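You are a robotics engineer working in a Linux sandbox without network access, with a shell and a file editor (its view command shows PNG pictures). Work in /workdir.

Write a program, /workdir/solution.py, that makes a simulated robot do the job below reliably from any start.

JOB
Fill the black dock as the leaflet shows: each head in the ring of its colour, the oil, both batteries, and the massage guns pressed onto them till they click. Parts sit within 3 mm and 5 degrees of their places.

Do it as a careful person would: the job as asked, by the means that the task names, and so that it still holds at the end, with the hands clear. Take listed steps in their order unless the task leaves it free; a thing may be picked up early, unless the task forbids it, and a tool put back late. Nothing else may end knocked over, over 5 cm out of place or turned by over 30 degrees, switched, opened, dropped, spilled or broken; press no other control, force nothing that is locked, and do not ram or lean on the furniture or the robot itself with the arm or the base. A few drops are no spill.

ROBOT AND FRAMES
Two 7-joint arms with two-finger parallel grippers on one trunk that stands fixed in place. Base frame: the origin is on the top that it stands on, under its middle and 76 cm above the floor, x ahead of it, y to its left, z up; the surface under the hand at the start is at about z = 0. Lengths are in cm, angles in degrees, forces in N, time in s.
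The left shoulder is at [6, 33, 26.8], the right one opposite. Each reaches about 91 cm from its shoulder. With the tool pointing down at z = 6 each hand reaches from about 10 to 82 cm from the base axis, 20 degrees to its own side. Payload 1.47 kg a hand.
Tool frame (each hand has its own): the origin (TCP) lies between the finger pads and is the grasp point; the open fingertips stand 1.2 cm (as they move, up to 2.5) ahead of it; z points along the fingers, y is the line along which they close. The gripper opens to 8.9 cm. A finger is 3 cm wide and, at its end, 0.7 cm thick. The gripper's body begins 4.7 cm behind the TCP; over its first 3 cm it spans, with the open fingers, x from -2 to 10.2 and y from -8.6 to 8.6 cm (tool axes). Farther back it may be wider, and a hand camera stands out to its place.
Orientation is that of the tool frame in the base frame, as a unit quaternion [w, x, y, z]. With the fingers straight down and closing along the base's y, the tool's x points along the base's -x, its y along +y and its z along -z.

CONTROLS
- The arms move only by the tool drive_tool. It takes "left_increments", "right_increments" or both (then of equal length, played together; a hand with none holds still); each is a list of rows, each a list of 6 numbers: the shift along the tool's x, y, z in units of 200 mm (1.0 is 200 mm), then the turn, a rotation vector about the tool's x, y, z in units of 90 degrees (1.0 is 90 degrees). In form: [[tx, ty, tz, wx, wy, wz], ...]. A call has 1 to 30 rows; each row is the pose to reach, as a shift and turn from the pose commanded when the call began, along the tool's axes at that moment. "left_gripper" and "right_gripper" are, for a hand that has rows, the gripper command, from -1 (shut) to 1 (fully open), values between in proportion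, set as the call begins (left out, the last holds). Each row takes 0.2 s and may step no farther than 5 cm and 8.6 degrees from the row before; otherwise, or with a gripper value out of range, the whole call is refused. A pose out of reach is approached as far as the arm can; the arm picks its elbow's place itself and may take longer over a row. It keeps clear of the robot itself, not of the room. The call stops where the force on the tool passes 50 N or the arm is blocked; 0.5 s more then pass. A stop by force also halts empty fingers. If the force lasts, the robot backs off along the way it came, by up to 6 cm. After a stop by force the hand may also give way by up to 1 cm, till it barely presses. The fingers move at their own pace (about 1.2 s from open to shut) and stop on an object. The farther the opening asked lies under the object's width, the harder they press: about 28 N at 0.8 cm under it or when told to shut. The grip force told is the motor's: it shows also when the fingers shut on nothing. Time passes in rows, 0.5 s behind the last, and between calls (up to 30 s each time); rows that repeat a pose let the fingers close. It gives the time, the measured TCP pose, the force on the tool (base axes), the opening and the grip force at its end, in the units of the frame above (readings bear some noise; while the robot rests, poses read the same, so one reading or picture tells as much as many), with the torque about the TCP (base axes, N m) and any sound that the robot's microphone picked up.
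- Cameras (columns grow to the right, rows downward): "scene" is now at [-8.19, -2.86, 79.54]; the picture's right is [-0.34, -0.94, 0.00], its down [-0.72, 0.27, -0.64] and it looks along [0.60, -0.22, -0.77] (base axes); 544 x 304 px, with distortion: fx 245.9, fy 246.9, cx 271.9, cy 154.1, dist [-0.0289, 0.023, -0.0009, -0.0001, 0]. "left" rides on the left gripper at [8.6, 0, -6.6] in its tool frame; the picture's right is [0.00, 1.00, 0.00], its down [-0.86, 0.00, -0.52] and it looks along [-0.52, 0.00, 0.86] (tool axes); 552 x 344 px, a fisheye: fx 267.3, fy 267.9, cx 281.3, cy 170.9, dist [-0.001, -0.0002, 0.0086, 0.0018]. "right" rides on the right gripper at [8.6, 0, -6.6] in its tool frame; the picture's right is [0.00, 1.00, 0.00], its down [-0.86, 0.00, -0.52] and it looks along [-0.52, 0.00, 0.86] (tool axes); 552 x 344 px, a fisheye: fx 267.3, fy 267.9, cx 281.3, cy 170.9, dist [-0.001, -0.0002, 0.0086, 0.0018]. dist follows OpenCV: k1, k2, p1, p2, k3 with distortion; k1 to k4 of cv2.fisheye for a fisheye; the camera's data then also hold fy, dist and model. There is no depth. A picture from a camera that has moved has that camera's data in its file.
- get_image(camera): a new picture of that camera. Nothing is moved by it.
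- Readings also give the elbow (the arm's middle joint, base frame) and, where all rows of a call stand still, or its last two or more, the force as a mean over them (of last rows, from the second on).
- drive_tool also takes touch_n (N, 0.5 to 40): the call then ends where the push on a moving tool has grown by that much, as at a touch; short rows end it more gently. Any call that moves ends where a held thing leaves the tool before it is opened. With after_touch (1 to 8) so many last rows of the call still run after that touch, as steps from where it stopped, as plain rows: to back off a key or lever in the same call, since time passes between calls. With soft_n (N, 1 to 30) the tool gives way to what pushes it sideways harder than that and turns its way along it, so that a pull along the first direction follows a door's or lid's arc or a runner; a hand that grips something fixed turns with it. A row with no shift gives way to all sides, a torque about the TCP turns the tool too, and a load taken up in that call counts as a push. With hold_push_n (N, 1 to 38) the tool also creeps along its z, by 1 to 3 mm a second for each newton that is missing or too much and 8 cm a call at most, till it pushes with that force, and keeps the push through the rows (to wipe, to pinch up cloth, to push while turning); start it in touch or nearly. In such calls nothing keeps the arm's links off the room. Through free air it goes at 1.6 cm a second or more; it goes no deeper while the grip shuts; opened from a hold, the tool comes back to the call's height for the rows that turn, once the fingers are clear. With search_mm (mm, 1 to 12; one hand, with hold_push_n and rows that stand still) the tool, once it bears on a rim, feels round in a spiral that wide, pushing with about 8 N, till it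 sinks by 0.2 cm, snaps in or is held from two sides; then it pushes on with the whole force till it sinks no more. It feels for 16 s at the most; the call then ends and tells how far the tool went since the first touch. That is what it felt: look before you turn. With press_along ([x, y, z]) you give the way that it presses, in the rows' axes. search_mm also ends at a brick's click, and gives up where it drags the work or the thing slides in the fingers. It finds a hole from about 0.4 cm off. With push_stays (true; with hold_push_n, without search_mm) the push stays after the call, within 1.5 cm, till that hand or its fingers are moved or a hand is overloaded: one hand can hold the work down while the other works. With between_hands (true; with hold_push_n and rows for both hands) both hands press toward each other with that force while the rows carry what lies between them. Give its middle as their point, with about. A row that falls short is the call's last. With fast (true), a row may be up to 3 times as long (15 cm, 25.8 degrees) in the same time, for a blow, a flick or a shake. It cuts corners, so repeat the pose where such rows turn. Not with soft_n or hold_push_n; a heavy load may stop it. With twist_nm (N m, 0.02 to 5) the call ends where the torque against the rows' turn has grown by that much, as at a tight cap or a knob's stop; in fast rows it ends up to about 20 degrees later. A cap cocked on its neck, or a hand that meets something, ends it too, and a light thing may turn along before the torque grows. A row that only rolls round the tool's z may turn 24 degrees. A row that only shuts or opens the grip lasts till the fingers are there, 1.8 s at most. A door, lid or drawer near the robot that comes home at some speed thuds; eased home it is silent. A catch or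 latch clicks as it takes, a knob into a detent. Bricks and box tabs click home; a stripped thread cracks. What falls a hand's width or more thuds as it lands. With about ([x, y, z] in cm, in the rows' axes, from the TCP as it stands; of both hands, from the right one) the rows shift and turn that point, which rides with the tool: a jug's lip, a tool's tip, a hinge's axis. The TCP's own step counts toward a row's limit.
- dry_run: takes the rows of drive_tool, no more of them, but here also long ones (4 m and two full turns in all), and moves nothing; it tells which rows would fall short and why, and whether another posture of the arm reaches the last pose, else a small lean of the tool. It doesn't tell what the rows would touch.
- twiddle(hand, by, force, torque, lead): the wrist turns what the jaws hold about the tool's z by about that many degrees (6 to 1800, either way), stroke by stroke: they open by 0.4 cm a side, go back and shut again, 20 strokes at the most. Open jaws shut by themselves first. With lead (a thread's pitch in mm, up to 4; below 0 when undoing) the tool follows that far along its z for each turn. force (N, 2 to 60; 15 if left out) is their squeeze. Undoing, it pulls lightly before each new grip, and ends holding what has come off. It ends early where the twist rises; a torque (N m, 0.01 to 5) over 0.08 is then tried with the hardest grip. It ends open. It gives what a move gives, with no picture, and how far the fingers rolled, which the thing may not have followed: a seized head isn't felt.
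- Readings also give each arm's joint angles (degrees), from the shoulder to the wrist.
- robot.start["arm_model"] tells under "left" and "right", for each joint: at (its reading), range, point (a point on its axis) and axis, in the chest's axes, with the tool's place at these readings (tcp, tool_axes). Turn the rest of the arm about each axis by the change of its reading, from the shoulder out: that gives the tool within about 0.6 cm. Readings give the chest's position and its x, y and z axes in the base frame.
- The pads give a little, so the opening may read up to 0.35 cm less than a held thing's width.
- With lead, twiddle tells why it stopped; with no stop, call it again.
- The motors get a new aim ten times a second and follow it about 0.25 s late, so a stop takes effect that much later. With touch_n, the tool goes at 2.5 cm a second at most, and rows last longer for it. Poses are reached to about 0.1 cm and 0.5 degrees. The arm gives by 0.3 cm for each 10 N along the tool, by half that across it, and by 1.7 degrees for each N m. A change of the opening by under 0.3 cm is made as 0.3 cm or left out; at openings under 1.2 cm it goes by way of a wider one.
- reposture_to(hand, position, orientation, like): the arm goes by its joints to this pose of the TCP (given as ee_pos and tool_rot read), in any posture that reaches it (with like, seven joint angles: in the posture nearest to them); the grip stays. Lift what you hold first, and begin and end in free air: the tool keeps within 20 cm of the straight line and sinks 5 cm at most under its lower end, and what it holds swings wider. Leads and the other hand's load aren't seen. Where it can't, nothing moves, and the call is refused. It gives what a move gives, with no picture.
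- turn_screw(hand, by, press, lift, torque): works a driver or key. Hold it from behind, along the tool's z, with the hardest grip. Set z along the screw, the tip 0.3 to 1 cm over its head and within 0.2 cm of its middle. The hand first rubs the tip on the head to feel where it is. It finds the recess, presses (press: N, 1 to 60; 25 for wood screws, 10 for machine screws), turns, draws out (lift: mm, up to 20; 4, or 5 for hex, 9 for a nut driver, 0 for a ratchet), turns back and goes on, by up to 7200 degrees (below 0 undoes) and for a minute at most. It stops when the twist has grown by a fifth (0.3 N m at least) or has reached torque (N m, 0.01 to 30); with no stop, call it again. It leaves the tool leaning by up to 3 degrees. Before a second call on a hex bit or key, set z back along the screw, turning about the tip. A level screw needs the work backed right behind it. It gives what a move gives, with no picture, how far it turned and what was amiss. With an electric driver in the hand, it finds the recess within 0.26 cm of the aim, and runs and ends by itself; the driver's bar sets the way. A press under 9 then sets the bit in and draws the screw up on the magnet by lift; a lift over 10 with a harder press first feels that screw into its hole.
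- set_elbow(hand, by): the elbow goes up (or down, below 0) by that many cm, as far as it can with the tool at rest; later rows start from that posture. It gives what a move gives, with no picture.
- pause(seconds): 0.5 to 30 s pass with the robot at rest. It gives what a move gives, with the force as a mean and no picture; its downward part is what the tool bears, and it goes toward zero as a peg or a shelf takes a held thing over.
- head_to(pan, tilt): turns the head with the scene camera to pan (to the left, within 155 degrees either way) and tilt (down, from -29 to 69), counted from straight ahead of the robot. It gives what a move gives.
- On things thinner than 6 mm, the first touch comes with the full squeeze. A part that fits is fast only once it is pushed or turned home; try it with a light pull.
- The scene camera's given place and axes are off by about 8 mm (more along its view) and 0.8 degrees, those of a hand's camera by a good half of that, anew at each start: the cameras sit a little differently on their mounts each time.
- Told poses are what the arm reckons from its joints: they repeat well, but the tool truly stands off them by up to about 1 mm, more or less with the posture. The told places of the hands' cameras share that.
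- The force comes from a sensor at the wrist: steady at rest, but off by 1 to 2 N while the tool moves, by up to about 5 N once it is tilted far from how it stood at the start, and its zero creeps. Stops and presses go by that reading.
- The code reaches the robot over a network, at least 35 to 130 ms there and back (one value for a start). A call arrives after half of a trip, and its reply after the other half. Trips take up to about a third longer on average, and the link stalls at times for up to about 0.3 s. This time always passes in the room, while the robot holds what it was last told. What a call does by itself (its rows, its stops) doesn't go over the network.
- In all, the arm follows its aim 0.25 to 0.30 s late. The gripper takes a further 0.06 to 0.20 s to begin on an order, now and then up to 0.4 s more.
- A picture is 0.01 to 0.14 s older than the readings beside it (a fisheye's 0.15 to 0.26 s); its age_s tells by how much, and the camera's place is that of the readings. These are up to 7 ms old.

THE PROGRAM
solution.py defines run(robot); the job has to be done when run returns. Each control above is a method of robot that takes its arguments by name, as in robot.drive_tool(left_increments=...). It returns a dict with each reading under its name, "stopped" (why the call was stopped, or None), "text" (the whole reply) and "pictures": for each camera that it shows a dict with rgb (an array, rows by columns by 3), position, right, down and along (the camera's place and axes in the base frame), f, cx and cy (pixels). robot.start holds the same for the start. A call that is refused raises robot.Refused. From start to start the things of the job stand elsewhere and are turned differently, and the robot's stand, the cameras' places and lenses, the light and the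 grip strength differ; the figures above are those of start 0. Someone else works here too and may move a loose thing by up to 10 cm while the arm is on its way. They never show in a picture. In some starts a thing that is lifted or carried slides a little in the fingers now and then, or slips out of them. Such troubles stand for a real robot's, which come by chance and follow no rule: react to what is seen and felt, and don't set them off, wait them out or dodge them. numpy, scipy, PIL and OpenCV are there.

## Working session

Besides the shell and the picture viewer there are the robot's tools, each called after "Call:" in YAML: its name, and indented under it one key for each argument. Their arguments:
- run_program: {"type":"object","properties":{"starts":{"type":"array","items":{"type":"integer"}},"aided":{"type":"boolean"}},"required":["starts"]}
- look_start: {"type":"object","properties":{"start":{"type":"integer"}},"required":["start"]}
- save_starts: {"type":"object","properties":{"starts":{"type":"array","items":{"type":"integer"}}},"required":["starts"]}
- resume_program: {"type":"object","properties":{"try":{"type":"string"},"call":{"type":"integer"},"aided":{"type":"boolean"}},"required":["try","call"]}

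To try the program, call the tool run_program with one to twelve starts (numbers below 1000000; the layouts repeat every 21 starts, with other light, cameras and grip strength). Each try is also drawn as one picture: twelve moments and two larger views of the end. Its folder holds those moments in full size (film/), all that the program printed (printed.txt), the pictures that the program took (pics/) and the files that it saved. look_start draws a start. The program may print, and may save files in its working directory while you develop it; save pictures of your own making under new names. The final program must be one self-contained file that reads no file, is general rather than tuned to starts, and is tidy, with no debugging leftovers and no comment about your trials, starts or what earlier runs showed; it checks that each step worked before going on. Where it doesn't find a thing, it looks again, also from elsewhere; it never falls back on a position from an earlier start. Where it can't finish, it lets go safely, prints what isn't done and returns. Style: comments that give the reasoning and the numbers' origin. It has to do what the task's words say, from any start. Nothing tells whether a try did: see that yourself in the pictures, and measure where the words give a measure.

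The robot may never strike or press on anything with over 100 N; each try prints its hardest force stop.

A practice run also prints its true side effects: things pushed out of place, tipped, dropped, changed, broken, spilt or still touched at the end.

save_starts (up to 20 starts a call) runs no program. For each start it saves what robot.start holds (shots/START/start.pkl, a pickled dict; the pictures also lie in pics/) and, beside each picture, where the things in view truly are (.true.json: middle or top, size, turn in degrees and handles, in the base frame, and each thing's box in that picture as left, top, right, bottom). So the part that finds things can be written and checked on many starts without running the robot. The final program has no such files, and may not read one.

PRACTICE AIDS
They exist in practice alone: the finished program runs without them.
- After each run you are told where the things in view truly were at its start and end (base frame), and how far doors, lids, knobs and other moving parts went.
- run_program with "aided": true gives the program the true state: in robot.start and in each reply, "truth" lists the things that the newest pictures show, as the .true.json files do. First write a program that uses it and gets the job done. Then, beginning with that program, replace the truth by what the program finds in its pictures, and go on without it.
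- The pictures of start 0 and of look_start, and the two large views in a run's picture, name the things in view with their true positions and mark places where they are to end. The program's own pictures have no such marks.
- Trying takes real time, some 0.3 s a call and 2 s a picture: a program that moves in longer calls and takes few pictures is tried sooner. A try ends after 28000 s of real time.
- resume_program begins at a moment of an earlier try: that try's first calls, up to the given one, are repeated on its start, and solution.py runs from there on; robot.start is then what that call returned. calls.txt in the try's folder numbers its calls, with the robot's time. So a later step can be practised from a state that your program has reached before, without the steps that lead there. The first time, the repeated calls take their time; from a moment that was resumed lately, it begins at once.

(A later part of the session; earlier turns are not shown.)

```bash
cd /workdir; cat src/a_geometry.py src/b_shapes.py
```

```text
"""Fills the massage guns' dock: six heads, the oil, two batteries and two guns.

Every thing is modelled by its shape and colours and found by fitting that model to pictures from
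the hand cameras. A part is taken with a grip that also lets it into its place, measured again in
the fingers and lowered till it bears. A gun is then pressed till its click is heard. What is
believed is checked by a picture before and after each step, and sought anew where it is wrong.
"""
import collections
import contextlib
import copy
import functools
import heapq
import itertools

import cv2
import numpy as np
from scipy.spatial import ConvexHull, cKDTree
from scipy.spatial.transform import Rotation

# ---------------------------------------------------------------------------------------------
# Geometry. Lengths are in cm, angles in degrees, poses are 4 x 4 matrices.
# ---------------------------------------------------------------------------------------------

X, Y, Z = np.eye(3)


def unit(v):
    return v / (np.linalg.norm(v, axis=-1, keepdims=True) + 1e-12)


def pose(position=(0, 0, 0), axes=np.eye(3)):
    result = np.eye(4)
    result[:3, :3], result[:3, 3] = axes, position
    return result


def turn(axis, degrees):
    return pose(axes=Rotation.from_rotvec(axis * np.radians(degrees)).as_matrix())


def inverse(p):
    return pose(-p[:3, 3] @ p[:3, :3], p[:3, :3].T)


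def apply(p, points):
    return points @ p[:3, :3].T + p[:3, 3]


def apply_all(poses, point):
    return poses[:, :3, :3] @ point + poses[:, :3, 3]


def spin(p):
    """A pose's turn as a rotation vector, in radians."""
    return Rotation.from_matrix(p[:3, :3]).as_rotvec()


def angle_between(a, b):
    return np.degrees(np.arccos(np.clip(unit(a) @ unit(b), -1, 1)))


def heading(v):
    return np.degrees(np.arctan2(v[1], v[0]))


def wrap(degrees, period=360):
    return (degrees + period / 2) % period - period / 2


def gap(a, b):
    """The distance and the angle between two poses."""
    cosine = (np.trace(a[:3, :3].T @ b[:3, :3]) - 1) / 2
    return np.linalg.norm(a[:3, 3] - b[:3, 3]), np.degrees(np.arccos(np.clip(cosine, -1, 1)))


class Solid:
    """A convex piece of one colour, kept as its corners and as the planes of its faces."""

    def __init__(self, colour, corners):
        hull = ConvexHull(corners)
        self.colour = colour
        self.corners = hull.points[hull.vertices]
        self.triangles = hull.points[hull.simplices]
        self.normals = hull.equations[:, :3]
        self.planes = np.unique(hull.equations.round(4), axis=0)
        self.centre = (self.corners.min(0) + self.corners.max(0)) / 2
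        self.radius = np.linalg.norm(self.corners - self.centre, axis=1).max()

    def distance(self, points):
        """How far points lie outside (below 0: inside); off a corner it errs on the near side."""
        return (points @ self.planes[:, :3].T + self.planes[:, 3]).max(1)

    def entry(self, eye, rays):
        """How far from the eye each ray enters the piece (inf: it passes by)."""
        depth = np.full(len(rays), np.inf)
        to_centre = self.centre - eye
        near = np.flatnonzero(to_centre @ to_centre - (rays @ to_centre) ** 2 < self.radius ** 2)
        if len(near):
            slope = rays[near] @ self.planes[:, :3].T + 1e-12
            reach = -(self.planes[:, :3] @ eye + self.planes[:, 3]) / slope
            first = np.where(slope < 0, reach, 0).max(1)
            last = np.where(slope > 0, reach, np.inf).min(1)
            depth[near] = np.where(first < last, first, np.inf)
        return depth

    def sample(self, spacing):
        """Points about that far apart on the surface, and their normals."""
        points, normals = [], []
        for (a, b, c), normal in zip(self.triangles, self.normals):
            count = int(max(np.linalg.norm(b - a), np.linalg.norm(c - a)) / spacing * 2) + 2
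            u, v = (np.mgrid[:count, :count].reshape(2, -1, 1) + 0.3) / count
            points.append((a + u * (b - a) + v * (c - a))[(u + v)[:, 0] < 1])
            normals.append(np.tile(normal, (len(points[-1]), 1)))
        points, normals = np.vstack(points), np.vstack(normals)
        cells = np.c_[np.floor(points / spacing), np.round(0.8 * normals)]
        keep = np.unique(cells, axis=0, return_index=True)[1]
        return points[keep], normals[keep]


def section(z, width, depth, corner=None):
    """A level outline about the z axis: an ellipse, or a rectangle with rounded corners."""
    a = np.radians(np.arange(28) * 360 / 28 + 180 / 28)
    c, s = np.cos(a), np.sin(a)
    if corner is None:
        return np.c_[width / 2 * c, depth / 2 * s, np.full(28, z)] * [1.004, 1.004, 1]
    return np.c_[np.sign(c) * (width / 2 - corner) + corner * c,
                 np.sign(s) * (depth / 2 - corner) + corner * s, np.full(28, z)]


def loft(colour, sections, at=np.eye(4)):
    return Solid(colour, apply(at, np.vstack([section(*s) for s in sections])))


def lathe(colour, profile, at=np.eye(4)):
    """A turned piece from (height, radius) pairs."""
    return loft(colour, [(z, 2 * r, 2 * r) for z, r in profile], at)


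def egg(z, radius, half_height, start=-80):
    """The profile of an ellipsoid, from the latitude start to its top."""
    a = np.radians(np.linspace(start, 84, 10))
    return list(zip(z + half_height * np.sin(a), radius * np.cos(a)))


def block(colour, xs, ys, zs):
    return Solid(colour, np.array(list(itertools.product(xs, ys, zs)), float))


# ---------------------------------------------------------------------------------------------
# The things of the job, as measured from pictures and by touch. Each has its origin under its
# middle (a gun: under its handle) and its z upward when it stands as it does in the dock.
# ---------------------------------------------------------------------------------------------

class Shape:
    """Convex pieces, and points spread evenly over their outer surface.

    key: the colour by which it is sought. period: the turn about z after which it looks the
    same (0: it is round). rests: the ways it can lie besides standing, as turns from upright.
    yaws: the turns at which it is sought, if not all.
    """

    def __init__(self, solids, key=None, period=360, rests=(), spacing=0.4, yaws=None):
        self.solids, self.key, self.period, self.yaws = solids, key, period, yaws
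        self.rests = [np.eye(4)] + [turn(*rest) for rest in rests]
        self.corners = np.vstack([solid.corners for solid in solids])
        self.centre = (self.corners.min(0) + self.corners.max(0)) / 2
        self.radius = np.linalg.norm(self.corners - self.centre, axis=1).max()
        self.height = self.corners[:, 2].max()
        self.spacing = spacing

    def skin(self):
        """Points on the outer surface, their normals and their colours."""
        points, normals, colours = [], [], []
        for solid in self.solids:
            p, n = solid.sample(self.spacing)
            bare = np.ones(len(p), bool)
            for other in self.solids:
                if other is not solid:
                    bare &= other.distance(p + 0.01 * n) > 0
            points.append(p[bare])
            normals.append(n[bare])
            colours += [solid.colour] * bare.sum()
        return np.vstack(points), np.vstack(normals), np.array(colours)

    def marks(self):
        """Some 200 points of the skin. Small patches and the key colour count for more."""
        colours = self.skin[2]
        groups = [np.flatnonzero(colours == colour) for colour in sorted(set(colours) - {''})]
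        shares = np.array([len(group) ** 0.5 for group in groups])
        key = sorted(set(colours) - {''}).index(self.key)
        shares[key] = max(shares[key], 0.4 * shares.sum())
        draw = np.random.default_rng(0)
        keep = np.hstack([draw.permutation(group)[:int(200 * share / shares.sum())]
                          for group, share in zip(groups, shares)])
        return [values[keep] for values in self.skin]

    def halo(self):
        """Some 200 points outside the shape's hull, at various distances, and their normals."""
        hull = Solid('', np.vstack([solid.corners for solid in self.solids if solid.colour]))
        points, normals = hull.sample(self.spacing)
        flanks = 1 + 9 * (abs(normals[:, 2]) < 0.7)     # they make the outline as seen from above
        keep = np.random.default_rng(0).choice(len(points), 200, p=flanks / flanks.sum())
        away = np.linspace(0.5, 4, 200)[:, None] * self.spacing
        return points[keep] + away * normals[keep], normals[keep]


def head(colour, crown, period=0, rests=((Y, 90), (Y, 180))):
    """All heads share a black stem and a collar of their own colour."""
    stem = lathe('black', [(0, 0.55), (0.2, 0.7), (2.2, 0.7)])
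    collar = lathe(colour, [(2.2, 1.1), (3.0, 1.1)])
    return Shape([stem, collar] + crown, colour, period, rests)


def rod(colour, start, end, radius):
    sphere = lathe(colour, egg(0, radius, radius)).corners
    return Solid(colour, np.r_[sphere + start, sphere + end])


def fork_crown():
    crown = [rod('blue', (-1.05, 0, 3.43), (1.05, 0, 3.43), 0.61)]
    for side in (-1, 1):
        crown += [rod('blue', (side * 1.05, 0, 3.43), (side * 1.41, 0, 4.0), 0.61),
                  rod('blue', (side * 1.41, 0, 4.0), (side * 1.41, 0, 5.7), 0.62),
                  lathe('blue', egg(5.74, 0.77, 0.77), pose((side * 1.41, 0, 0)))]
    return crown


BARREL_HEIGHT = 8.6
BARREL = pose((0, 0, BARREL_HEIGHT)) @ turn(X, 90)      # its z runs toward the nose, the gun's -y
BATTERY_SHOULDER = 5.5

SHAPES = {
    'cushion': head('white', [
        lathe('white', [(3.0, 1.3), (3.35, 1.73), (3.95, 1.73), (4.25, 1.4)]),
        lathe('white', [(4.15, 1.4), (4.45, 1.75), (5.15, 1.75), (5.45, 1.4)]),
        lathe('white', [(5.35, 1.4), (5.65, 1.69), (5.88, 1.69), (6.1, 1.47)])]),
    'wedge': head('yellow', [loft('yellow', [(2.9, 2.1, 2.1), (4.0, 3.65, 2.27), (5.3, 4.07, 1.25),
                                             (6.37, 4.24, 0.5, 0.15)])], 180, [(X, 88)]),
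    'fork': head('blue', fork_crown(), 180, [(X, 95)]),
    'bullet': head('red', [lathe('red', egg(4.1, 1.2, 2.74, -24))], rests=[(Y, 90)]),
    'flat': head('green', [lathe('green', [(3.0, 1.1), (3.55, 1.88), (4.86, 1.88), (5.17, 1.73)])]),
    'ball': head('orange', [lathe('orange', egg(4.8, 2.09, 2.09, -62) + egg(4.8, 2.09, 2.09, -54))],
                 rests=[(Y, 72)]),
    'oil': Shape([lathe('purple', [(0, 1.6), (0.1, 1.7), (2.55, 1.7)]),
                  lathe('white', [(2.55, 1.7), (7.1, 1.7)]),
                  lathe('purple', [(7.1, 1.7), (7.5, 1.66), (8.2, 1.38), (8.4, 0.8)]),
                  lathe('white', [(8.4, 1.05), (9.95, 1.05)])], 'purple', 0, [(Y, 90)]),
    'battery': Shape([loft('teal', [(0, 3.4, 4.0, 0.85), (BATTERY_SHOULDER, 3.4, 4.0, 0.85)]),
                      loft('black', [(BATTERY_SHOULDER, 2.18, 2.76, 0.4), (7.0, 2.18, 2.76, 0.4),
                                     (7.2, 2.0, 2.56, 0.4)]),
                      block('', (-0.7, 0.7), (-0.8, 0.8), (7.2, 7.22))],
                     'teal', 180, [(X, 90), (Y, 90)]),
    'gun': Shape([loft('black', [(0, 3.42, 4.06, 0.95), (4.3, 3.28, 3.7, 0.95)]),
                  loft('black', [(4.3, 3.28, 3.7, 0.95), (7.6, 3.42, 4.06, 0.95)]),
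                  lathe('grey', [(-5.2, 1.5), (-4.85, 2.42), (1.25, 2.5)], BARREL),
                  lathe('teal', [(1.25, 2.5), (1.7, 2.5)], BARREL),
                  lathe('grey', [(1.7, 2.5), (3.1, 2.5), (4.05, 2.17), (4.75, 1.47)], BARREL),
                  lathe('steel', [(4.75, 1.02), (6.15, 1.02)], BARREL),
                  lathe('black', [(-5.22, 1.5), (-5.2, 1.5)], BARREL)],
                 'teal', 360, [(Y, 90), (Y, -90), (X, -90)], 0.5),
}

# The dock's places in the leaflet's order. All holes end 0.8 cm over the table. In these poses
# the fork and the wedge lie along their row and the guns' noses point at the heads.
DOCK_TOP = 2.8
HOLE_FLOOR = 0.8
RINGS = {'cushion': (7.5, -1.4), 'wedge': (0, -1.4), 'fork': (-7.5, -1.4),
         'bullet': (7.5, -7.2), 'flat': (0, -7.2), 'ball': (-7.5, -7.2)}
WELL = (0, 6.0)
POCKETS = [(7.5, 6.0), (-7.5, 6.0)]
PLACES = ([(kind, pose((*xy, HOLE_FLOOR))) for kind, xy in [*RINGS.items(), ('oil', WELL)]]
          + [('battery', pose((*xy, HOLE_FLOOR))) for xy in POCKETS]
          + [('gun', pose((*xy, HOLE_FLOOR + BATTERY_SHOULDER))) for xy in POCKETS])


def dock_solids():
    """The slab, with rings and holes laid on it as thin discs. A blank colour may look any way."""
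    solids = [block('slate', (-11.8, 11.8), (-10, 10), (0, DOCK_TOP))]
    rings = [(SHAPES[kind].key, xy, 1.68, 1.0) for kind, xy in RINGS.items()]
    for colour, xy, outer, inner in rings + [('', WELL, 2.1, 1.85)]:
        at = pose((*xy, DOCK_TOP))
        solids += [lathe(colour, [(0, outer), (0.02, outer)], at),
                   lathe('black', [(0, inner), (0.04, inner)], at)]
    return solids + [loft('', [(0, 4.1, 4.7, 1), (0.02, 4.1, 4.7, 1)], pose((*xy, DOCK_TOP)))
                     for xy in POCKETS]


def tray_solids():
    """The floor, a peg for a gun, three sockets for heads on the far side, and the rim."""
    solids = [loft('tray', [(0, 27.2, 17.7, 1.2), (0.4, 27.2, 17.7, 1.2)]),
              block('tray', (-2.1, 2.1), (3, 5), (0, 1.9))]
    solids += [lathe('tray', [(0, 1.15), (1.9, 1.15)], pose((x, -4.7, 0))) for x in (-8, 0, 8)]
    for side in (-1, 1):
        solids += [block('tray', (-12.8, 12.8), (side * 8.4, side * 8.85), (0, 1.3)),
                   block('tray', (side * 13.15, side * 13.6), (-8.1, 8.1), (0, 1.3))]
    return solids


def leaflet_solids():
    """A board that leans back on a strut, told by how its foot stands out against the table."""
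    board = [Solid(colour, np.array([(x, y, z) for x in (-21, 21) for y, z in outline]))
             for colour, outline in (('paper', ((-9.65, 0), (-6.7, 5), (-6.7, 0))),
                                     ('', ((-6.7, 0), (-6.7, 5), (6.2, 26.5), (9.65, 0))))]
    return board + [block('table', (-23, 23), (-12.5, -8), (0, 0.02)),
                    block('', (-24, 24), (-13.5, -7), (0, 0.01))]


SHAPES['dock'] = Shape(dock_solids(), 'slate', spacing=0.6)
SHAPES['tray'] = Shape(tray_solids(), 'tray', 180, spacing=0.8)
# The leaflet stands on the robot's side of the table and faces the work.
SHAPES['leaflet'] = Shape(leaflet_solids(), 'paper', spacing=1.0, yaws=range(50, 131, 5))


class Thing:
    def __init__(self, kind, where, shape=None):
        self.kind, self.pose, self.shape = kind, where, shape or SHAPES[kind]
        self.riders = []            # the things that go along when this one is moved
        self.false_alarms = 0       # how often it was thought gone and then found where it had been

    def move_to(self, where):
        for rider in self.riders:
            rider.pose = where @ inverse(self.pose) @ rider.pose
        self.pose = where

    @property
    def centre(self):
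        return apply(self.pose, self.shape.centre)

    @property
    def tilt(self):
        return angle_between(self.pose[:3, 2], Z)

    @property
    def points(self):
        return apply(self.pose, self.shape.skin[0])

    def distance(self, points):
        local = apply(inverse(self.pose), points)
        return np.min([solid.distance(local) for solid in self.shape.solids], axis=0)


def floor_under(points, scene):
    """The height of what a part would stand on at these points."""
    floors = np.zeros(len(points))
    for thing in scene:
        if thing.kind in ('tray', 'dock'):
            base = thing.shape.solids[0]
            inside = base.distance(apply(inverse(thing.pose), points) * (1, 1, 0) + base.centre) < 0
            floors[inside] = base.corners[:, 2].max()
    return floors
```

```bash
cd /workdir; cat src/c_arm.py src/d_vision.py
```

```text
# ---------------------------------------------------------------------------------------------
# The arms: kinematics, the room that they take up, and moves.
# ---------------------------------------------------------------------------------------------

# The joints of an arm stretched upward, from its shoulder (robot.start["arm_model"]). They turn
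# about z and y by turns; the left arm counts its z joints the other way round.
SHOULDERS = {'left': np.array([6, 33, 26.79]), 'right': np.array([6, -33, 26.79])}
JOINT_SIGNS = {'left': np.array([-1, 1, -1, 1, -1, 1, -1]), 'right': np.ones(7)}
JOINT_POINTS = np.array([(0, 0, 0), (0, 0, 0), (0, 0, 29.3), (5.25, 0, 29.3), (-2.5, 0, 63.55),
                         (-2.5, 0, 63.55), (-10.1, 0, 73.25)])
JOINT_AXES = np.array([Z, Y, Z, Y, Z, Y, Z])
STRETCHED_TOOL = pose((-10.1, 0, 88.24)) @ turn(Z, 180)
# The joints' ranges less 8 degrees: at a limit the robot swings its elbow to make up for it.
# It does so too where the wrist (joint 6) is straight, so that is kept bent. So is the elbow
# (joint 4, straight at 23 degrees), which is also kept up (joint 3).
JOINT_LOW = np.array([-167, -108, -70, 45, -130, 10, -167])
JOINT_HIGH = np.array([167, 110, 70, 165, 130, 140, 167])
# The links' housings as chains of spheres: joint that carries them, radius, line of centres.
# In long reaches the first two pass close over the leaflet.
HOUSINGS = [(1, 3.0, [(0, 8, 0), (0, 8, 11)]),
            (1, 5.1, [(0, 0, 4), (0, 0, 12), (0, 0, 20)]),
            (2, 4.8, [(0, 0, 20), (4, 0, 29), (5.25, -6, 29.3)]),
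            (3, 4.6, [(5.25, -10, 29.3), (-1.5, -9, 41), (-2.5, 0, 42), (-2.5, 0, 48)]),
            (4, 4.2, [(-2.5, 0, 48), (-2.5, -4, 63)]),
            (5, 4.3, [(-2.5, 0, 63.5), (-10.1, 0, 64), (-10.1, 0, 72)])]
SPHERES = [(joint, radius, point) for joint, radius, line in HOUSINGS
           for a, b in zip(line, line[1:]) for point in np.linspace(a, b, 4)]
SPHERE_JOINTS, SPHERE_RADII, SPHERE_CENTRES = map(np.array, zip(*SPHERES))

BACK = -13              # no camera sees behind the robot, so the elbows keep ahead of this x
FULL_OPENING = 8.9
OVER_LOOSE_PARTS = 15   # a gun in a tray reaches up to 11.5 cm, the fingertips 2.5 cm below the TCP
DOWN = turn(Y, 180)
TINTS = np.arange(-0.8, 1.2, 0.02)      # steps for the logarithms of red over green and over blue


def link_poses(side, joints):
    angles = np.radians(joints) * JOINT_SIGNS[side]
    steps = np.tile(np.eye(4), (7, 1, 1))
    steps[:, :3, :3] = Rotation.from_rotvec(JOINT_AXES * angles[:, None]).as_matrix()
    steps[:, :3, 3] = JOINT_POINTS - np.einsum('nij,nj->ni', steps[:, :3, :3], JOINT_POINTS)
    steps[0, :3, 3] += SHOULDERS[side]
    return np.array(list(itertools.accumulate(steps, np.matmul)))


def housings(side, joints):
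    links = link_poses(side, joints)[SPHERE_JOINTS]
    return np.einsum('nij,nj->ni', links[:, :3, :3], SPHERE_CENTRES) + links[:, :3, 3]


def follow(side, joints, path):
    """The joint angles along a path, or None if the arm cannot go it.

    The robot takes the least joint motion that does each step, so the same is done here. A joint
    that begins outside its bounds may stay there, but not go farther.
    """
    postures = []
    low, high = np.minimum(JOINT_LOW, joints - 1), np.maximum(JOINT_HIGH, joints + 1)
    for goal in path:
        for _ in range(6):
            links = link_poses(side, joints)
            tool = links[-1] @ STRETCHED_TOOL
            error = np.r_[(goal[:3, 3] - tool[:3, 3]) / 100, spin(goal @ inverse(tool))]
            if np.abs(error).max() < 2e-3:
                break
            axes = np.einsum('nij,nj->ni', links[:, :3, :3], JOINT_AXES)
            points = np.einsum('nij,nj->ni', links[:, :3, :3], JOINT_POINTS) + links[:, :3, 3]
            jacobian = np.c_[np.cross(axes, tool[:3, 3] - points) / 100, axes].T * JOINT_SIGNS[side]
            step = jacobian.T @ np.linalg.solve(jacobian @ jacobian.T + 1e-5 * np.eye(6), error)
            joints = joints + np.degrees(step)
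        else:
            return None
        if (joints < low).any() or (joints > high).any():
            return None
        postures.append(joints)
    return postures


def fingertip(opening):
    """How far the fingertips stand ahead of the TCP: they swing on links 5.5 cm long."""
    return np.sqrt(5.5 ** 2 - (opening / 2 - 0.9) ** 2) - 3.0


@functools.lru_cache(None)
def gripper(tenths):
    """The gripper in the tool frame, opened by so many tenths of a cm."""
    inner, tip = tenths / 20, fingertip(tenths / 10)
    solids = [block('robot', (-2.5, 2.5), (-5.2, 5.2), (-9, -4.7)),
              block('robot', (-3.8, 3.8), (-5.2, 5.2), (-15, -7)),
              block('robot', (-6, -3), (-1.8, 1.8), (-12, -8)),
              block('robot', (3.8, 8), (-1.5, 1.5), (-13, -9.5)),
              block('robot', (7.5, 11.5), (-1.6, 1.6), (-10.5, -6.4))]
    fingers = []
    for side in (-1, 1):
        for half_width, outline in (
                (1.6, [(0, 0), (0.75, 0), (1.4, -1.3), (1.4, -4), (0, -4)]),
                (1.3, [(0, -3.9), (1.6, -3.3), (4.9, -7), (4.9, -8.5), (-1, -7)])):
            fingers.append(Solid('robot', np.array([(x, side * (inner + y), tip + z)
                                                    for x in (-half_width, half_width)
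                                                    for y, z in outline])))
    return Shape(fingers), Shape(solids, spacing=1.0)


def gripper_points(opening):
    return np.vstack([shape.skin[0] for shape in gripper(round(opening * 10))])


def hand_pose(position, yaw, lean=(0, 0, 0)):
    """A tool that points down, turned by yaw (180: its camera away from the robot), then leant."""
    leaning = Rotation.from_rotvec(lean, degrees=True).as_matrix()
    return pose(position, leaning) @ turn(Z, yaw) @ DOWN


def yaw_and_lean(tool):
    lean = unit(np.cross(-Z, tool[:3, 2])) * angle_between(-Z, tool[:3, 2])
    return heading(Rotation.from_rotvec(-lean, degrees=True).apply(-tool[:3, 0])), lean


def shifted(p, by):
    return pose(by) @ p


def glide(start, goal, long_way=False, step=2.8):
    """Poses from start to goal, easing in and out.

    The fastest step is 1.5 times the mean one, so that rows keep under 5 cm and 8.6 degrees.
    """
    (yaw0, lean0), (yaw1, lean1) = yaw_and_lean(start), yaw_and_lean(goal)
    swing = wrap(yaw1 - yaw0)
    swing -= 360 * np.sign(swing) * long_way
    shift = goal[:3, 3] - start[:3, 3]
    count = int(max(np.linalg.norm(shift) / step,
                    (abs(swing) + np.linalg.norm(lean1 - lean0)) / 5.4)) + 2
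    t = np.arange(1, count + 1) / count
    return [hand_pose(start[:3, 3] + s * shift, yaw0 + s * swing, lean0 + s * (lean1 - lean0))
            for s in t * t * (3 - 2 * t)]


class Room:
    """Tells how far the robot keeps from the table, a set of things and loose points."""

    FAR = 1.6       # no wider gap is ever asked for

    def __init__(self, things, points):
        self.things = things
        clouds = [thing.points for thing in things] + [points]
        self.owners = np.repeat(np.arange(len(clouds)), [len(cloud) for cloud in clouds])
        self.tree = cKDTree(np.vstack(clouds))

    def clearance(self, points):
        distance, nearest = self.tree.query(points, distance_upper_bound=self.FAR)
        least = min(distance.min(), points[:, 2].min(), self.FAR)
        # Close to a thing its skin's points are too far apart to tell, so its faces are asked.
        close, owners = points[distance < 1], self.owners[nearest[distance < 1]]
        for owner in np.unique(owners[owners < len(self.things)]):
            least = min(least, self.things[owner].distance(close[owners == owner]).min())
        return least

    def arm_clearance(self, side, joints):
        centres = housings(side, joints)
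        to_things = self.tree.query(centres, distance_upper_bound=10)[0]
        return (np.array([to_things, centres[:, 2], centres[:, 0] - BACK]) - SPHERE_RADII).min()


class Setback(Exception):
    """A step did not work; the robot looks again and tries anew."""


class Arm:
    # Where an arm waits: over its own side, high enough to clear the leaflet (26.5 cm) even
    # where reposture_to sinks by 5 cm, and with the elbow up.
    HOMES = {'left': ((45, 40, 36), (-10, -15, 0, 112, 0, 84, -10)),
             'right': ((48, -48, 36), (-20, -5, 0, 102, 0, 83, -20))}

    def __init__(self, robot, side, readings):
        self.robot, self.side, self.readings = robot, side, readings
        self.home = hand_pose(self.HOMES[side][0], 180)
        self.mount = np.eye(4)      # the camera's true pose from its told one
        self.calibrated = False
        self.tints = np.zeros((len(TINTS) - 1,) * 2)    # how often the camera has seen each
        self.load = None            # the Thing in the fingers
        self.hold = None            # its pose in the tool frame
        self.width = None           # the opening at which the fingers met it
        self.clicks = 0             # how many have been heard while this arm was at work

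    def bulk_at_home(self):
        centres = housings(self.side, np.array(self.HOMES[self.side][1]))
        return np.vstack([apply(self.home, gripper_points(FULL_OPENING)[::10])]
                         + [centres + np.outer(SPHERE_RADII, way) for way in (X, -X, Y, -Y, -Z)])

    def reading(self, name):
        return np.array(self.readings[f'{self.side}_{name}'], float)

    @property
    def tool(self):
        w, x, y, z = self.reading('tool_rot')
        return pose(self.reading('ee_pos'), Rotation.from_quat([x, y, z, w]).as_matrix())

    @property
    def joints(self):
        return self.reading('joint angles')

    @property
    def opening(self):
        return float(np.clip(self.reading('width'), 0, FULL_OPENING))

    @property
    def slipped(self):
        """Has the load left the pads? While it is held, the opening varies by 0.2 cm at most."""
        return bool(self.load) and self.opening < self.width - 0.5

    def check_grip(self):
        if self.slipped:
            raise Setback(f'the {self.load.kind} has slipped out')

    def call(self, control, **arguments):
        reply = getattr(self.robot, control)(**arguments)
        self.readings.update(reply)
        self.clicks += 'snap' in str(reply.get('heard'))
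        return reply

    def drive(self, path, opening=None, **options):
        """Send the tool along poses. Returns the last reply, which tells of any stop."""
        if opening is not None:
            options[f'{self.side}_gripper'] = float(np.clip(2 * opening / FULL_OPENING - 1, -1, 1))
        base = self.tool
        for first in range(0, len(path), 30):
            steps = [inverse(base) @ p for p in path[first:first + 30]]
            rows = [[*(step[:3, 3] / 20).tolist(), *(spin(step) / (np.pi / 2)).tolist()]
                    for step in steps]
            reply = self.call('drive_tool', **{f'{self.side}_increments': rows}, **options)
            if reply['stopped']:
                break
            base = base @ steps[-1]
        return reply

    def go(self, path, opening=None):
        """Go through free air. The last pose is repeated till the arm has caught up with it."""
        self.check_grip()
        stopped = self.drive(path + [path[-1]] * 2, opening)['stopped']
        if stopped:
            raise Setback(stopped)
        if gap(self.tool, path[-1])[0] > 1:
            raise Setback(f'the {self.side} arm fell short of a pose')

    def move(self, goal, opening=None):
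        self.go(glide(self.tool, goal), opening)

    def feel(self, goal, force, step=0.5):
        """Go straight toward goal till something is met. Returns how much of the way is left."""
        start = self.tool
        count = int(gap(start, goal)[0] / step) + 1
        self.drive([pose(p, goal[:3, :3]) for p in
                    np.linspace(start[:3, 3], goal[:3, 3], count + 1)[1:]] + [goal], touch_n=force)
        return (goal[:3, 3] - self.tool[:3, 3]) @ unit(goal[:3, 3] - start[:3, 3])

    def feel_for_hole(self, force):
        """Presses the load down on the rim that it has met, and feels round till it sinks in."""
        self.drive([self.tool] * 3, hold_push_n=force, search_mm=4,
                   press_along=(-self.tool[2, :3]).tolist())

    def set_fingers(self, opening):
        self.drive([self.tool] * 2, opening)

    def raise_elbow(self):
        """Round trips of the hand let the elbow sag to one side, which shows in the third joint."""
        if abs(self.joints[2]) > 25:
            with contextlib.suppress(self.robot.Refused):
                self.call('set_elbow', hand=self.side, by=30)

    def unfold(self):
        """Rise and go home by the joints, which also puts the elbow back up."""
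        position, joints = self.HOMES[self.side]
        x, y, z, w = Rotation.from_matrix(self.home[:3, :3]).as_quat().tolist()
        risen = shifted(self.tool, Z * max(position[2] - self.tool[2, 3], 0))
        with contextlib.suppress(self.robot.Refused):
            self.drive(glide(self.tool, risen), None if self.load else FULL_OPENING)
            self.call('reposture_to', hand=self.side, position=list(position),
                      orientation=[w, x, y, z], like=list(joints))

    def strain(self, tools):
        """A cost for leaning and for twisting the wrist, for many tool poses at once.

        It is endless out of reach: the wrist, 24.7 cm behind the TCP, gets 69 cm from the shoulder.
        """
        tools = np.reshape(tools, (-1, 4, 4))
        wrists = apply_all(tools, -24.7 * Z) - SHOULDERS[self.side]
        leans = np.degrees(np.arccos(np.clip(-tools[:, 2, 2], -1, 1)))
        twists = wrap(heading([tools[:, 0, 0] - tools[:, 1, 1], tools[:, 1, 0] + tools[:, 0, 1]])
                      - heading(wrists.T))
        return np.where(np.linalg.norm(wrists, axis=1) < 69,
                        leans ** 2 / 30 + twists ** 2 / 400, np.inf)

    def route(self, onward, room, opening, load=None, start=None):
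        """A way up, across as low as is clear, and down, from which the poses onward can be gone.

        load: points of a carried thing in the tool frame. start: a pose and posture to begin at.
        Returns the way and the posture at the end of onward, or None.
        """
        (tool, joints), goal = start or (self.tool, self.joints), onward[0]
        points = gripper_points(opening)[::5]
        if load is not None:
            points = np.vstack([points, load[::3]])
        # Where the hand starts or ends close to something, it must at least come no closer.
        least = min([0.7] + [room.clearance(apply(p, points)) for p in (tool, goal)]) - 0.2
        # A load is carried low in case it slips; an empty hand clears all that may have been moved.
        lowest = max(goal[2, 3], OVER_LOOSE_PARTS if load is None else 0)
        for long_way in (False, True):
            for height in lowest + np.arange(0, max(38 - lowest, 1), 2):
                up, over = (shifted(p, Z * max(height - p[2, 3], 0)) for p in (tool, goal))
< truncated lines 314-482 >
... thing.shape.solids:
            sight = unit(solid.centre - eye)
            across = unit(np.cross(sight, (0.3, 0.5, 0.8)))
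            rays = solid.corners - eye
            flat = (rays @ np.c_[across, np.cross(sight, across)]
                    / np.maximum(rays @ sight, 1e-3)[:, None])
            starts = solid.corners[cv2.convexHull(np.float32(flat), returnPoints=False)[:, 0]]
            ends = np.roll(starts, -1, 0)
            planes = np.cross(unit(starts - eye), unit(ends - eye))
            lengths = np.linalg.norm(planes, axis=1) * self.focal[0]
            total = np.cumsum(lengths)
            at = np.arange(0, total[-1], max(2.5, total[-1] / 130))
            side = np.searchsorted(total, at, 'right')
            part = ((total[side] - at) / lengths[side])[:, None]
            points.append(starts[side] * part + ends[side] * (1 - part))
            normals.append(unit(planes[side]) * -np.sign(planes[side] @ sight)[:, None])
            owners += [solid] * len(side)
        points = apply(thing.pose, np.vstack(points))
        normals, owners = np.vstack(normals) @ thing.pose[:3, :3].T, np.array(owners)
        shown = self.shows(self.project(points))
        points, normals, owners = points[shown], normals[shown], owners[shown]
        pixel = normals * np.linalg.norm(points - self.eye, axis=1, keepdims=True) / self.focal[0]
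        _, solids, colours = self.cast(np.r_[points - 0.7 * pixel, points + 2 * pixel],
                                       self.scene_for(thing, scene))
        inside, outside = np.split(colours, 2)
        keep = ((solids[:len(points)] == owners) & (inside != outside) & (outside != 'robot')
                & (inside != '') & (outside != ''))
        return points[keep], normals[keep], inside[keep]

    def edges(self, points, normals, colours, reach):
        """Seeks an edge along each normal, within reach pixels, that has the colour on its inside.

        Returns its offset in pixels, its strength, and the pixels that a cm makes there.
        """
        pixels = self.project(points)
        outward = (self.project(points + 0.01 * normals) - pixels) / 0.01
        scale = np.linalg.norm(outward, axis=1)
        outward /= scale[:, None]
        offsets = np.arange(-reach - 2.25, reach + 2.3, 0.5)
        line = pixels[:, None] + outward[:, None] * offsets[:, None]
        sideways = outward[:, None, ::-1] * (1, -1)
        profile = sum(cv2.remap(self.rgb, (line + k * sideways).astype(np.float32), None,
                                cv2.INTER_CUBIC) for k in (-1, 0, 1)) / 3
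        strength = np.linalg.norm(profile[:, 3:] - profile[:, :-3], axis=2)
        labels = cv2.remap(self.labels.astype(np.uint8), line.astype(np.float32), None,
                           cv2.INTER_NEAREST)
        inside = np.take_along_axis(np.array([MATCH[colour] for colour in colours]), labels, 1)
        offsets = offsets[:-3] + 0.75
        behind, beyond = (inside.take(np.arange(len(offsets)) + k, 1, mode='clip') for k in (-2, 7))
        # Where a hue goes on beyond an edge, that is only a face in shade.
        beyond = beyond * np.isin(colours, list(HUES))[:, None]
        merit = strength * (0.25 + behind) * (1 - 0.8 * beyond)
        merit *= np.exp(-0.8 * (offsets / reach) ** 2)
        rows, best = np.arange(len(points)), merit.argmax(1)
        for _ in range(3):
            best = np.clip(best, 1, len(offsets) - 2)
            before, peak, after = (strength[rows, best + k] for k in (-1, 0, 1))
            found = offsets[best] + 0.5 * np.clip(
                0.5 * (before - after) / np.minimum(before - 2 * peak + after, -1e-6), -1, 1)
            best = best + (after > peak) - (before > peak).astype(int)
        return found, peak, scale


def nudge(changes):
    """The pose of a shift and a rotation vector; also for many at once."""
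    poses = np.tile(np.eye(4), (*changes.shape[:-1], 1, 1))
    poses[..., :3, 3] = changes[..., :3]
    poses[..., :3, :3] = Rotation.from_rotvec(changes[..., 3:]).as_matrix()
    return poses


class Belief:
    """Where a thing is expected, and how far it may be off: cm and degrees along the given axes."""

    def __init__(self, thing, shifts, turns, axes=np.eye(3), centre=None):
        self.thing, self.expected = thing, thing.pose
        self.pivot = thing.shape.centre if centre is None else centre
        self.weights = np.kron(np.eye(2), axes.T) / np.r_[shifts, np.radians(turns)][:, None]

    def error(self):
        return np.r_[apply(self.thing.pose, self.pivot) - apply(self.expected, self.pivot),
                     spin(self.thing.pose @ inverse(self.expected))]


def sliding(thing, rise=1e-3):
    return Belief(thing, (2, 2, rise), (1e-3, 1e-3, 15))


def tumbled(thing):
    return Belief(thing, (2, 2, 1), (15, 15, 15))


# The hands' cameras sit some 0.4 cm and 0.5 degrees off their told places.
MOUNT_WEIGHTS = np.diag(1 / np.r_[[0.4] * 3, np.radians([0.5] * 3)])
EDGE_NOISE = 1.0    # pixels; well above one point's scatter, as neighbours share their errors


def fit(beliefs, views, scene, reaches=(8, 5, 3, 2), calibrate=None):
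    """Moves things till their outlines lie on the pictures' edges (Gauss-Newton).

    calibrate: an arm whose camera's mount is fitted along with them.
    """
    size = 6 * len(beliefs) + 6
    for reach in reaches:
        slopes, offsets, weights = [np.zeros((0, size))], [[]], [[]]
        priors, errors = np.eye(size), np.zeros(size)
        for i, belief in enumerate(beliefs):
            own = slice(6 * i, 6 * i + 6)
            priors[own, own], errors[own] = belief.weights, belief.error()
            pivot = apply(belief.thing.pose, belief.pivot)
            for view in views:
                points, normals, colours = view.outline(belief.thing, scene)
                if len(points) == 0:
                    continue
                offset, strength, scale = view.edges(points, normals, colours, reach)
                slope = np.zeros((len(points), size))
                slope[:, own] = np.c_[normals, np.cross(points - pivot, normals)]
                if view.arm is calibrate:
                    axes, levers = view.camera[:3, :3], np.cross(points - view.eye, normals)
                    slope[:, -6:] = -np.c_[normals @ axes, levers @ axes]
                slopes.append(slope * scale[:, None])
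                offsets.append(offset)
                weights.append(np.clip(strength / 0.2, 0, 1) ** 2 / EDGE_NOISE ** 2)
        if calibrate:
            priors[-6:, -6:] = MOUNT_WEIGHTS
            errors[-6:] = np.r_[calibrate.mount[:3, 3], spin(calibrate.mount)]
        slopes, offsets, weights = np.vstack(slopes), np.hstack(offsets), np.hstack(weights)
        stiffness, change = priors.T @ priors, np.zeros(size)
        for width in np.geomspace(reach, max(reach / 6, 0.5), 6):
            trust = slopes.T * weights / (1 + ((offsets - slopes @ change) / width) ** 2)
            change = np.linalg.solve(trust @ slopes + stiffness,
                                     trust @ offsets - stiffness @ errors)
        for belief, step in zip(beliefs, change.reshape(-1, 6)):
            pivot = pose(apply(belief.thing.pose, belief.pivot))
            belief.thing.move_to(pivot @ nudge(step) @ inverse(pivot) @ belief.thing.pose)
        if calibrate:
            calibrate.mount = calibrate.mount @ nudge(change[-6:])


# Things that are really there score 0.5 to 0.9, mistaken ones seldom over 0.4.
LIKELY, CERTAIN = 0.4, 0.55


def judge(thing, views, scene, share=0.4):
    """How well the pictures bear a thing out (0 to 1), and how many show that share of it."""
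    points, normals, colours = thing.shape.marks
    points, normals = apply(thing.pose, points), normals @ thing.pose[:3, :3].T
    matches, hits, witnesses = [], [], 0
    for view in views:
        facing = np.sum(normals * unit(view.eye - points), 1) > 0.3
        labels = view.labels_at(points)
        depth = view.cast(points, view.scene_for(thing, scene))[0]
        seen = facing & (labels > 0) & (depth > np.linalg.norm(points - view.eye, axis=1) - 0.1)
        witnesses += seen.sum() > share * facing.sum()
        matches += [MATCH[colour][label] for colour, label in zip(colours[seen], labels[seen])]
        rim, outward, inside = view.outline(thing, scene)
        if len(rim):
            offset, strength, scale = view.edges(rim, outward, inside, 3)
            beyond = np.array(LABELS)[view.labels_at(rim + 4 * outward / scale[:, None])]
            goes_on = (beyond == inside) & np.isin(beyond, list(HUES))
            hits += list((abs(offset) < 0.7 + 0.04 * scale) & (strength > 0.07) & ~goes_on)
    if not matches or not hits:
        return 0, 0
    return np.mean(matches) * np.mean(hits), witnesses


def colour_scores(shape, poses, views, every=1):
    """For many poses at once: do the shape's colours show, and does its key colour end with it?"""
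    points, normals, colours = (values[::every] for values in shape.marks)
    halo, halo_normals = (values[::every] for values in shape.halo)
    axes, origins = poses[:, :3, :3].transpose(0, 2, 1), poses[:, None, :3, 3]
    match = np.array([MATCH[colour] for colour in colours]) ** 3     # favours the plain cases
    gain, seen, spill, rims = np.zeros((4, len(poses)))
    for view in views:
        sight = np.einsum('hij,hj->hi', axes, unit(view.eye - apply_all(poses, shape.centre)))
        facing, labels = np.maximum(sight @ normals.T, 0), view.labels_at(points @ axes + origins)
        gain += (facing * match[np.arange(len(points)), labels]).sum(1)
        seen += (facing * np.where(labels > 0, 1, 0.3)).sum(1)
        labels = view.labels_at(halo @ axes + origins)
        rim = (abs(sight @ halo_normals.T + 0.15) < 0.5) & (labels > 0)
        spill += (rim & (MATCH[shape.key][labels] == 1)).sum(1)
        rims += rim.sum(1)
    return gain / (seen + 1e-6) * (1 - spill / (rims + 1))


def polish(belief, views, spreads=(0.3, 0.2, 0.12, 0.07)):
    """Moves a thing to where its colours match best, in ever smaller shares of its leeway."""
    thing, draw = belief.thing, np.random.default_rng(0)
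    for spread in spreads:
        pivot = pose(apply(thing.pose, belief.pivot))
        steps = np.linalg.solve(belief.weights, draw.normal(0, spread, (6, 60))).T
        poses = pivot @ nudge(np.vstack([np.zeros(6), steps])) @ inverse(pivot) @ thing.pose
        thing.move_to(poses[colour_scores(thing.shape, poses, views).argmax()])
    return thing.pose


def guesses(shape, rest, views, scene):
    """Poses in which the shape, lying so, would put its key colour on pixels of that colour."""
    points, normals, colours = shape.skin
    keyed = (colours == shape.key) & ((normals @ rest[:3, :3].T)[:, 2] > 0.2)
    anchor = apply(rest, (points[keyed] if keyed.any() else points).mean(0))
    height = anchor[2] - apply(rest, shape.corners)[:, 2].min()
    found, draw = [], np.random.default_rng(0)
    for view in views:
        rays = view.rays(np.argwhere(MATCH[shape.key][view.labels] == 1)[:, ::-1])
        rays = rays[rays[:, 2] < -0.3]
        spots = view.eye + rays * (height - view.eye[2]) / rays[:, 2:]
        # Scattering closes the gaps that glare and other colours leave.
        spots[:, :2] += draw.normal(0, 0.1 * shape.radius, (len(spots), 2))
        spots = thinned(spots[on_table(spots)], 2 * shape.spacing)
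        floors = floor_under(spots, scene)
        found.append(spots + (spots - view.eye) * (floors / (height - view.eye[2]))[:, None])
    spots = thinned(np.vstack(found), 2 * shape.spacing)
    yaws = shape.yaws or range(0, (shape.period if abs(rest[2, 2]) > 0.99 else 360) or 1, 15)
    poses = np.array([turn(Z, yaw) @ pose(-anchor) @ rest for yaw in yaws])
    poses = np.repeat(poses[None], len(spots), 0)
    poses[..., :3, 3] += spots[:, None]
    return poses.reshape(-1, 4, 4)


def likeliest(shape, poses, views, count, least):
    """The few poses, well apart from each other, that the colours speak for most."""
    if len(poses) > 2000:
        rough = np.hstack([colour_scores(shape, batch, views, every=5)
                           for batch in np.array_split(poses, len(poses) // 2000)])
        poses = poses[np.argsort(-rough)[:2000]]
    scores, centres = colour_scores(shape, poses, views), apply_all(poses, shape.centre)
    found = []
    while len(found) < count and scores.max(initial=0) > least:
        best = scores.argmax()
        found.append(poses[best])
        # The product of two turns' matrices is over 2.4 where they differ by under 45 degrees.
        alike = np.einsum('hij,ij->h', poses[:, :3, :3], poses[best, :3, :3]) > 2.4
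        scores[alike & (np.linalg.norm(centres - centres[best], axis=1) < 0.3 * shape.radius)] = 0
    return found


def calibrate_roughly(arm, views, dock, leeway):
    """Shifts a camera's mount so that its views, each by itself, see the dock in one place."""
    rows, shifts = [np.diag(0.1 / np.array([leeway, leeway, 1, 1, 1]))], [np.zeros(5)]
    for view in views:
        seen = Thing('dock', dock.pose)
        polish(sliding(seen), [view], (0.4, 0.2, 0.1))
        fit([sliding(seen, rise=1)], [view], [], (8, 6, 4, 3, 2))
        score, witnesses = judge(seen, [view], [])
        if witnesses and score > LIKELY:
            rows.append(np.c_[np.eye(3, 2), -view.camera[:3, :3]])
            shifts.append(seen.centre - dock.centre)
    x, y, *mount = np.linalg.lstsq(np.vstack(rows), np.hstack(shifts), rcond=None)[0]
    dock.move_to(shifted(dock.pose, (x, y, 0)))
    arm.mount = arm.mount @ pose(mount)


def measure_hold(view, scene):
    """Fits the load anew. Tells whether it could be made out.

    One view tells its turn and its distance worse than the grip keeps them: as a rule it stays
    put or sinks straight down. So a swing about the pads, and then a slide aside, is believed
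    only where it explains the picture clearly better.
    """
    arm, part, closing = view.arm, view.arm.load, view.tool[:3, 1]
    level = unit(np.cross(closing, Z))
    axes = np.c_[level, closing, np.cross(level, closing)]
    between_pads = apply(inverse(arm.hold), Z)
    unsure = 0.9 * LIKELY       # the hand shades its load, which lowers a white one's score
    best, where = unsure, view.tool @ arm.hold
    for aside, swing, handicap in ((0.03, 0.05, 0), (0.03, 0.05, 0.03), (0.1, 15, 0.1),
                                   (1, 0.05, 0.12), (0.3, 70, 0.15)):
        part.pose = view.tool @ arm.hold
        roll = min(swing / 2, 2)
        belief = Belief(part, (aside, 0.08, 1), (roll, swing, roll), axes, between_pads)
        if handicap:
            polish(belief, [view], (0.8, 0.8, 0.5, 0.3, 0.2, 0.1, 0.05))
        fit([belief], [view], scene)
        score = judge(part, [view], scene)[0] - handicap
        if score > best:
            best, where = score, part.pose
    part.pose = view.blockers[1].pose = where
    arm.hold = inverse(view.tool) @ where
    return best > unsure
```

```bash
cd /workdir; sed -n 308,330p src/c_arm.py; sed -n 1,160p src/d_vision.py
```

```text
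        least = min([0.7] + [room.clearance(apply(p, points)) for p in (tool, goal)]) - 0.2
        # A load is carried low in case it slips; an empty hand clears all that may have been moved.
        lowest = max(goal[2, 3], OVER_LOOSE_PARTS if load is None else 0)
        for long_way in (False, True):
            for height in lowest + np.arange(0, max(38 - lowest, 1), 2):
                up, over = (shifted(p, Z * max(height - p[2, 3], 0)) for p in (tool, goal))
                across = glide(up, over, long_way)
                if any(room.clearance(apply(p, points)) < 1.5 for p in across):
                    continue
                path = ((glide(tool, up) if height > tool[2, 3] else []) + across
                        + (glide(over, goal) if height > goal[2, 3] else []))
                postures = follow(self.side, joints, path + onward)
                if postures is None:
                    break
                if (all(room.arm_clearance(self.side, q) > 1 for q in postures)
                        and all(room.clearance(apply(p, points)) > least for p in path)):
                    return path, postures[-1]
        return None


# ---------------------------------------------------------------------------------------------
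# Seeing with the hand cameras. Colours tell roughly where a thing is; fitting its outline to the
# picture's edges then places it to a few tenths of a millimetre.
# ---------------------------------------------------------------------------------------------

# Hue from, hue to and least saturation of the bright colours. The table's wood has a hue of
# about 38 and a saturation under 0.5.
HUES = {'red': (-20, 12, 0.4), 'orange': (12, 36, 0.62), 'yellow': (36, 70, 0.58),
        'green': (95, 156, 0.3), 'teal': (156, 198, 0.28), 'blue': (200, 245, 0.36),
        'purple': (248, 315, 0.24)}
LABELS = ['unseen', 'wood', 'black', 'dark', 'light', 'white', *HUES]
# How well each label of a pixel goes with a thing's colour, in light and in shade.
LOOKS = {'black': {'black': 1, 'dark': 0.85}, 'slate': {'dark': 1, 'black': 0.9, 'light': 0.6},
         'grey': {'light': 1, 'white': 1, 'dark': 1}, 'tray': {'light': 1, 'white': 1, 'dark': 1},
         'steel': {'light': 1, 'white': 1, 'dark': 1, 'black': 1, 'wood': 0.5},
         'white': {'white': 1, 'light': 0.75, 'dark': 0.3},
         'paper': {'light': 1, 'white': 1, 'dark': 0.9, 'black': 0.8}, 'table': {'wood': 1},
         **{colour: {colour: 1} for colour in HUES}}
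MATCH = {colour: np.array([looks.get(label, 0) for label in LABELS])
         for colour, looks in LOOKS.items()}
LIT_WOOD = np.array([1.0, 0.89, 0.69])      # the table's colour where the grey trays look grey
TABLE = ((20, -95), (76, 45))               # the part of the table that the arms can work on
FIELD = 295                                 # pixels from the centre: beyond is the fisheye's rim


def on_table(points):
    return ((points[:, :2] > TABLE[0]) & (points[:, :2] < TABLE[1])).all(1)


def thinned(points, spacing):
    return points[np.unique(np.round(points / spacing), axis=0, return_index=True)[1]]


def balanced(picture, tally):
    """The picture freed of its camera's cast and exposure, with the lit wood as the reference.

    A cast can make grey look like wood. But most pixels are of one of these two tints, and no
    cast changes the step between them. tally counts the tints in all of a camera's pictures.
    """
    rgb = picture.astype(np.float32) / 255
    sample = cv2.resize(rgb, None, fx=0.25, fy=0.25, interpolation=cv2.INTER_AREA).reshape(-1, 3)
    sample = sample[sample.min(1) > 0.3 * np.median(sample)]
    tints = np.log(sample[:, :1] / sample[:, 1:])
    tally += np.histogram2d(*tints.T, bins=[TINTS, TINTS])[0]
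    counts = cv2.GaussianBlur(tally, (0, 0), 1)
    step = np.round(-np.log(LIT_WOOD[1:]) / (TINTS[1] - TINTS[0])).astype(int)
    pairs = counts * np.roll(counts, step, (0, 1))
    wood_tint = TINTS[list(np.unravel_index(pairs.argmax(), pairs.shape))]
    wood = sample[np.linalg.norm(tints - wood_tint, axis=1) < 0.15]
    if len(wood) < 150:     # hardly any table shows, so the exposure goes by the lighter pixels
        lit = np.percentile(sample, 80) / np.exp([0, *wood_tint])
    else:
        lit = np.median(wood[wood[:, 0] >= np.percentile(wood[:, 0], 60)], axis=0)
    return rgb * (LIT_WOOD / lit).astype(np.float32)


def label_pixels(rgb):
    hue, saturation, value = cv2.split(cv2.cvtColor(cv2.GaussianBlur(rgb, (0, 0), 0.7),
                                                    cv2.COLOR_RGB2HSV))
    # A white part is hardly lighter than a tray, so it is told by outshining what lies round it.
    around = cv2.medianBlur(np.clip(value * 150, 0, 255).astype(np.uint8), 81) / 150
    tests = {colour: ((hue - low) % 360 < high - low) & (saturation > least) & (value > 0.16)
             for colour, (low, high, least) in HUES.items()}
    tests.update(black=value < 0.3, wood=(abs(hue - 38) < 25) & (saturation > 0.21),
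                 dark=value < 0.6, white=value > 1.14 * around)
    return np.select(list(tests.values()), [LABELS.index(name) for name in tests],
                     LABELS.index('light'))


class View:
    """A picture from a hand's camera, with what that hand hides in it."""

    def __init__(self, picture, arm):
        self.arm, self.tool = arm, arm.tool
        self.rgb = balanced(picture['rgb'], arm.tints)
        self.labels = label_pixels(self.rgb)
        axes = Rotation.from_matrix(np.array([picture[k] for k in ('right', 'down', 'along')]).T)
        self.told = pose(picture['position'], axes.as_matrix())
        self.focal = np.array([picture['f'], picture['fy']])
        self.middle = np.array([picture['cx'], picture['cy']])
        self.lens = np.array(picture['dist'], float)
        self.blockers = [Thing('fingers', arm.tool, gripper(round(arm.opening * 10))[0])]
        if arm.load:
            self.blockers.append(Thing(arm.load.kind, arm.tool @ arm.hold))

    @property
    def camera(self):
        return self.told @ self.arm.mount

    @property
    def eye(self):
        return self.camera[:3, 3]

    def project(self, points):
        local = apply(inverse(self.camera), points)
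        off_axis = np.hypot(local[..., 0], local[..., 1]) + 1e-9
        angle = np.arctan2(off_axis, local[..., 2])
        bent = angle * np.polyval([*self.lens[::-1], 1], angle * angle)
        return local[..., :2] * (bent / off_axis)[..., None] * self.focal + self.middle

    def rays(self, pixels):
        flat = (pixels - self.middle) / self.focal
        bent = np.linalg.norm(flat, axis=1, keepdims=True)
        angle = bent / np.polyval([*self.lens[::-1], 1], bent * bent)
        return np.c_[unit(flat) * np.sin(angle), np.cos(angle)] @ self.camera[:3, :3].T

    def shows(self, pixels):
        # The gripper's body fills the lowest rows.
        height, width = self.labels.shape
        return ((pixels > 5).all(-1) & (pixels < (width - 6, height - 20)).all(-1)
                & (np.linalg.norm(pixels - self.middle, axis=-1) < FIELD))

    def labels_at(self, points):
        pixels = self.project(points)
        shown = self.shows(pixels)
        x, y = np.moveaxis(np.where(shown[..., None], pixels + 0.5, 0).astype(int), -1, 0)
        return self.labels[y, x] * shown

    def cast(self, points, things):
        """Where the line of sight to each point first meets a thing: distance, solid, colour."""
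        rays = unit(points - self.eye)
        depth = np.full(len(rays), np.inf)
        solids = np.full(len(rays), None)
        for thing in things:
            to_centre = thing.centre - self.eye
            near = np.flatnonzero(to_centre @ to_centre - (rays @ to_centre) ** 2
                                  < thing.shape.radius ** 2)
            if len(near):
                eye, local = apply(inverse(thing.pose), self.eye), rays[near] @ thing.pose[:3, :3]
                for solid in thing.shape.solids:
                    entry = solid.entry(eye, local)
                    nearer = entry < depth[near]
                    depth[near[nearer]], solids[near[nearer]] = entry[nearer], solid
        return depth, solids, np.array([s.colour if s else 'nothing' for s in solids], object)

    def without(self, things, but=()):
        """The view with the pixels blanked that these things account for, but for some colours."""
        height, width = self.labels.shape
        grid = np.stack(np.meshgrid(np.arange(1.5, width, 4), np.arange(1.5, height, 4)), -1)
        met = self.cast(self.eye + self.rays(grid.reshape(-1, 2)), things)[2]
        covered = np.uint8(~np.isin(met, ['nothing', *but])).reshape(grid.shape[:2])
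        covered = cv2.resize(covered, (width, height), interpolation=cv2.INTER_NEAREST)
        view = copy.copy(self)
        view.labels = np.where(cv2.dilate(covered, np.ones((5, 5), np.uint8)), 0, self.labels)
        return view

    def scene_for(self, thing, scene):
        hand = self.blockers[:1] if thing is self.arm.load else self.blockers
        return [thing] + hand + [other for other in scene if other is not thing]

    def outline(self, thing, scene):
        """Points where the thing's visible colours end, the outward normals there, the colours."""
        eye = apply(inverse(thing.pose), self.eye)
        points, normals, owners = [], [], []
        for solid in thing.shape.solids:
            sight = unit(solid.centre - eye)
            across = unit(np.cross(sight, (0.3, 0.5, 0.8)))
            rays = solid.corners - eye
```

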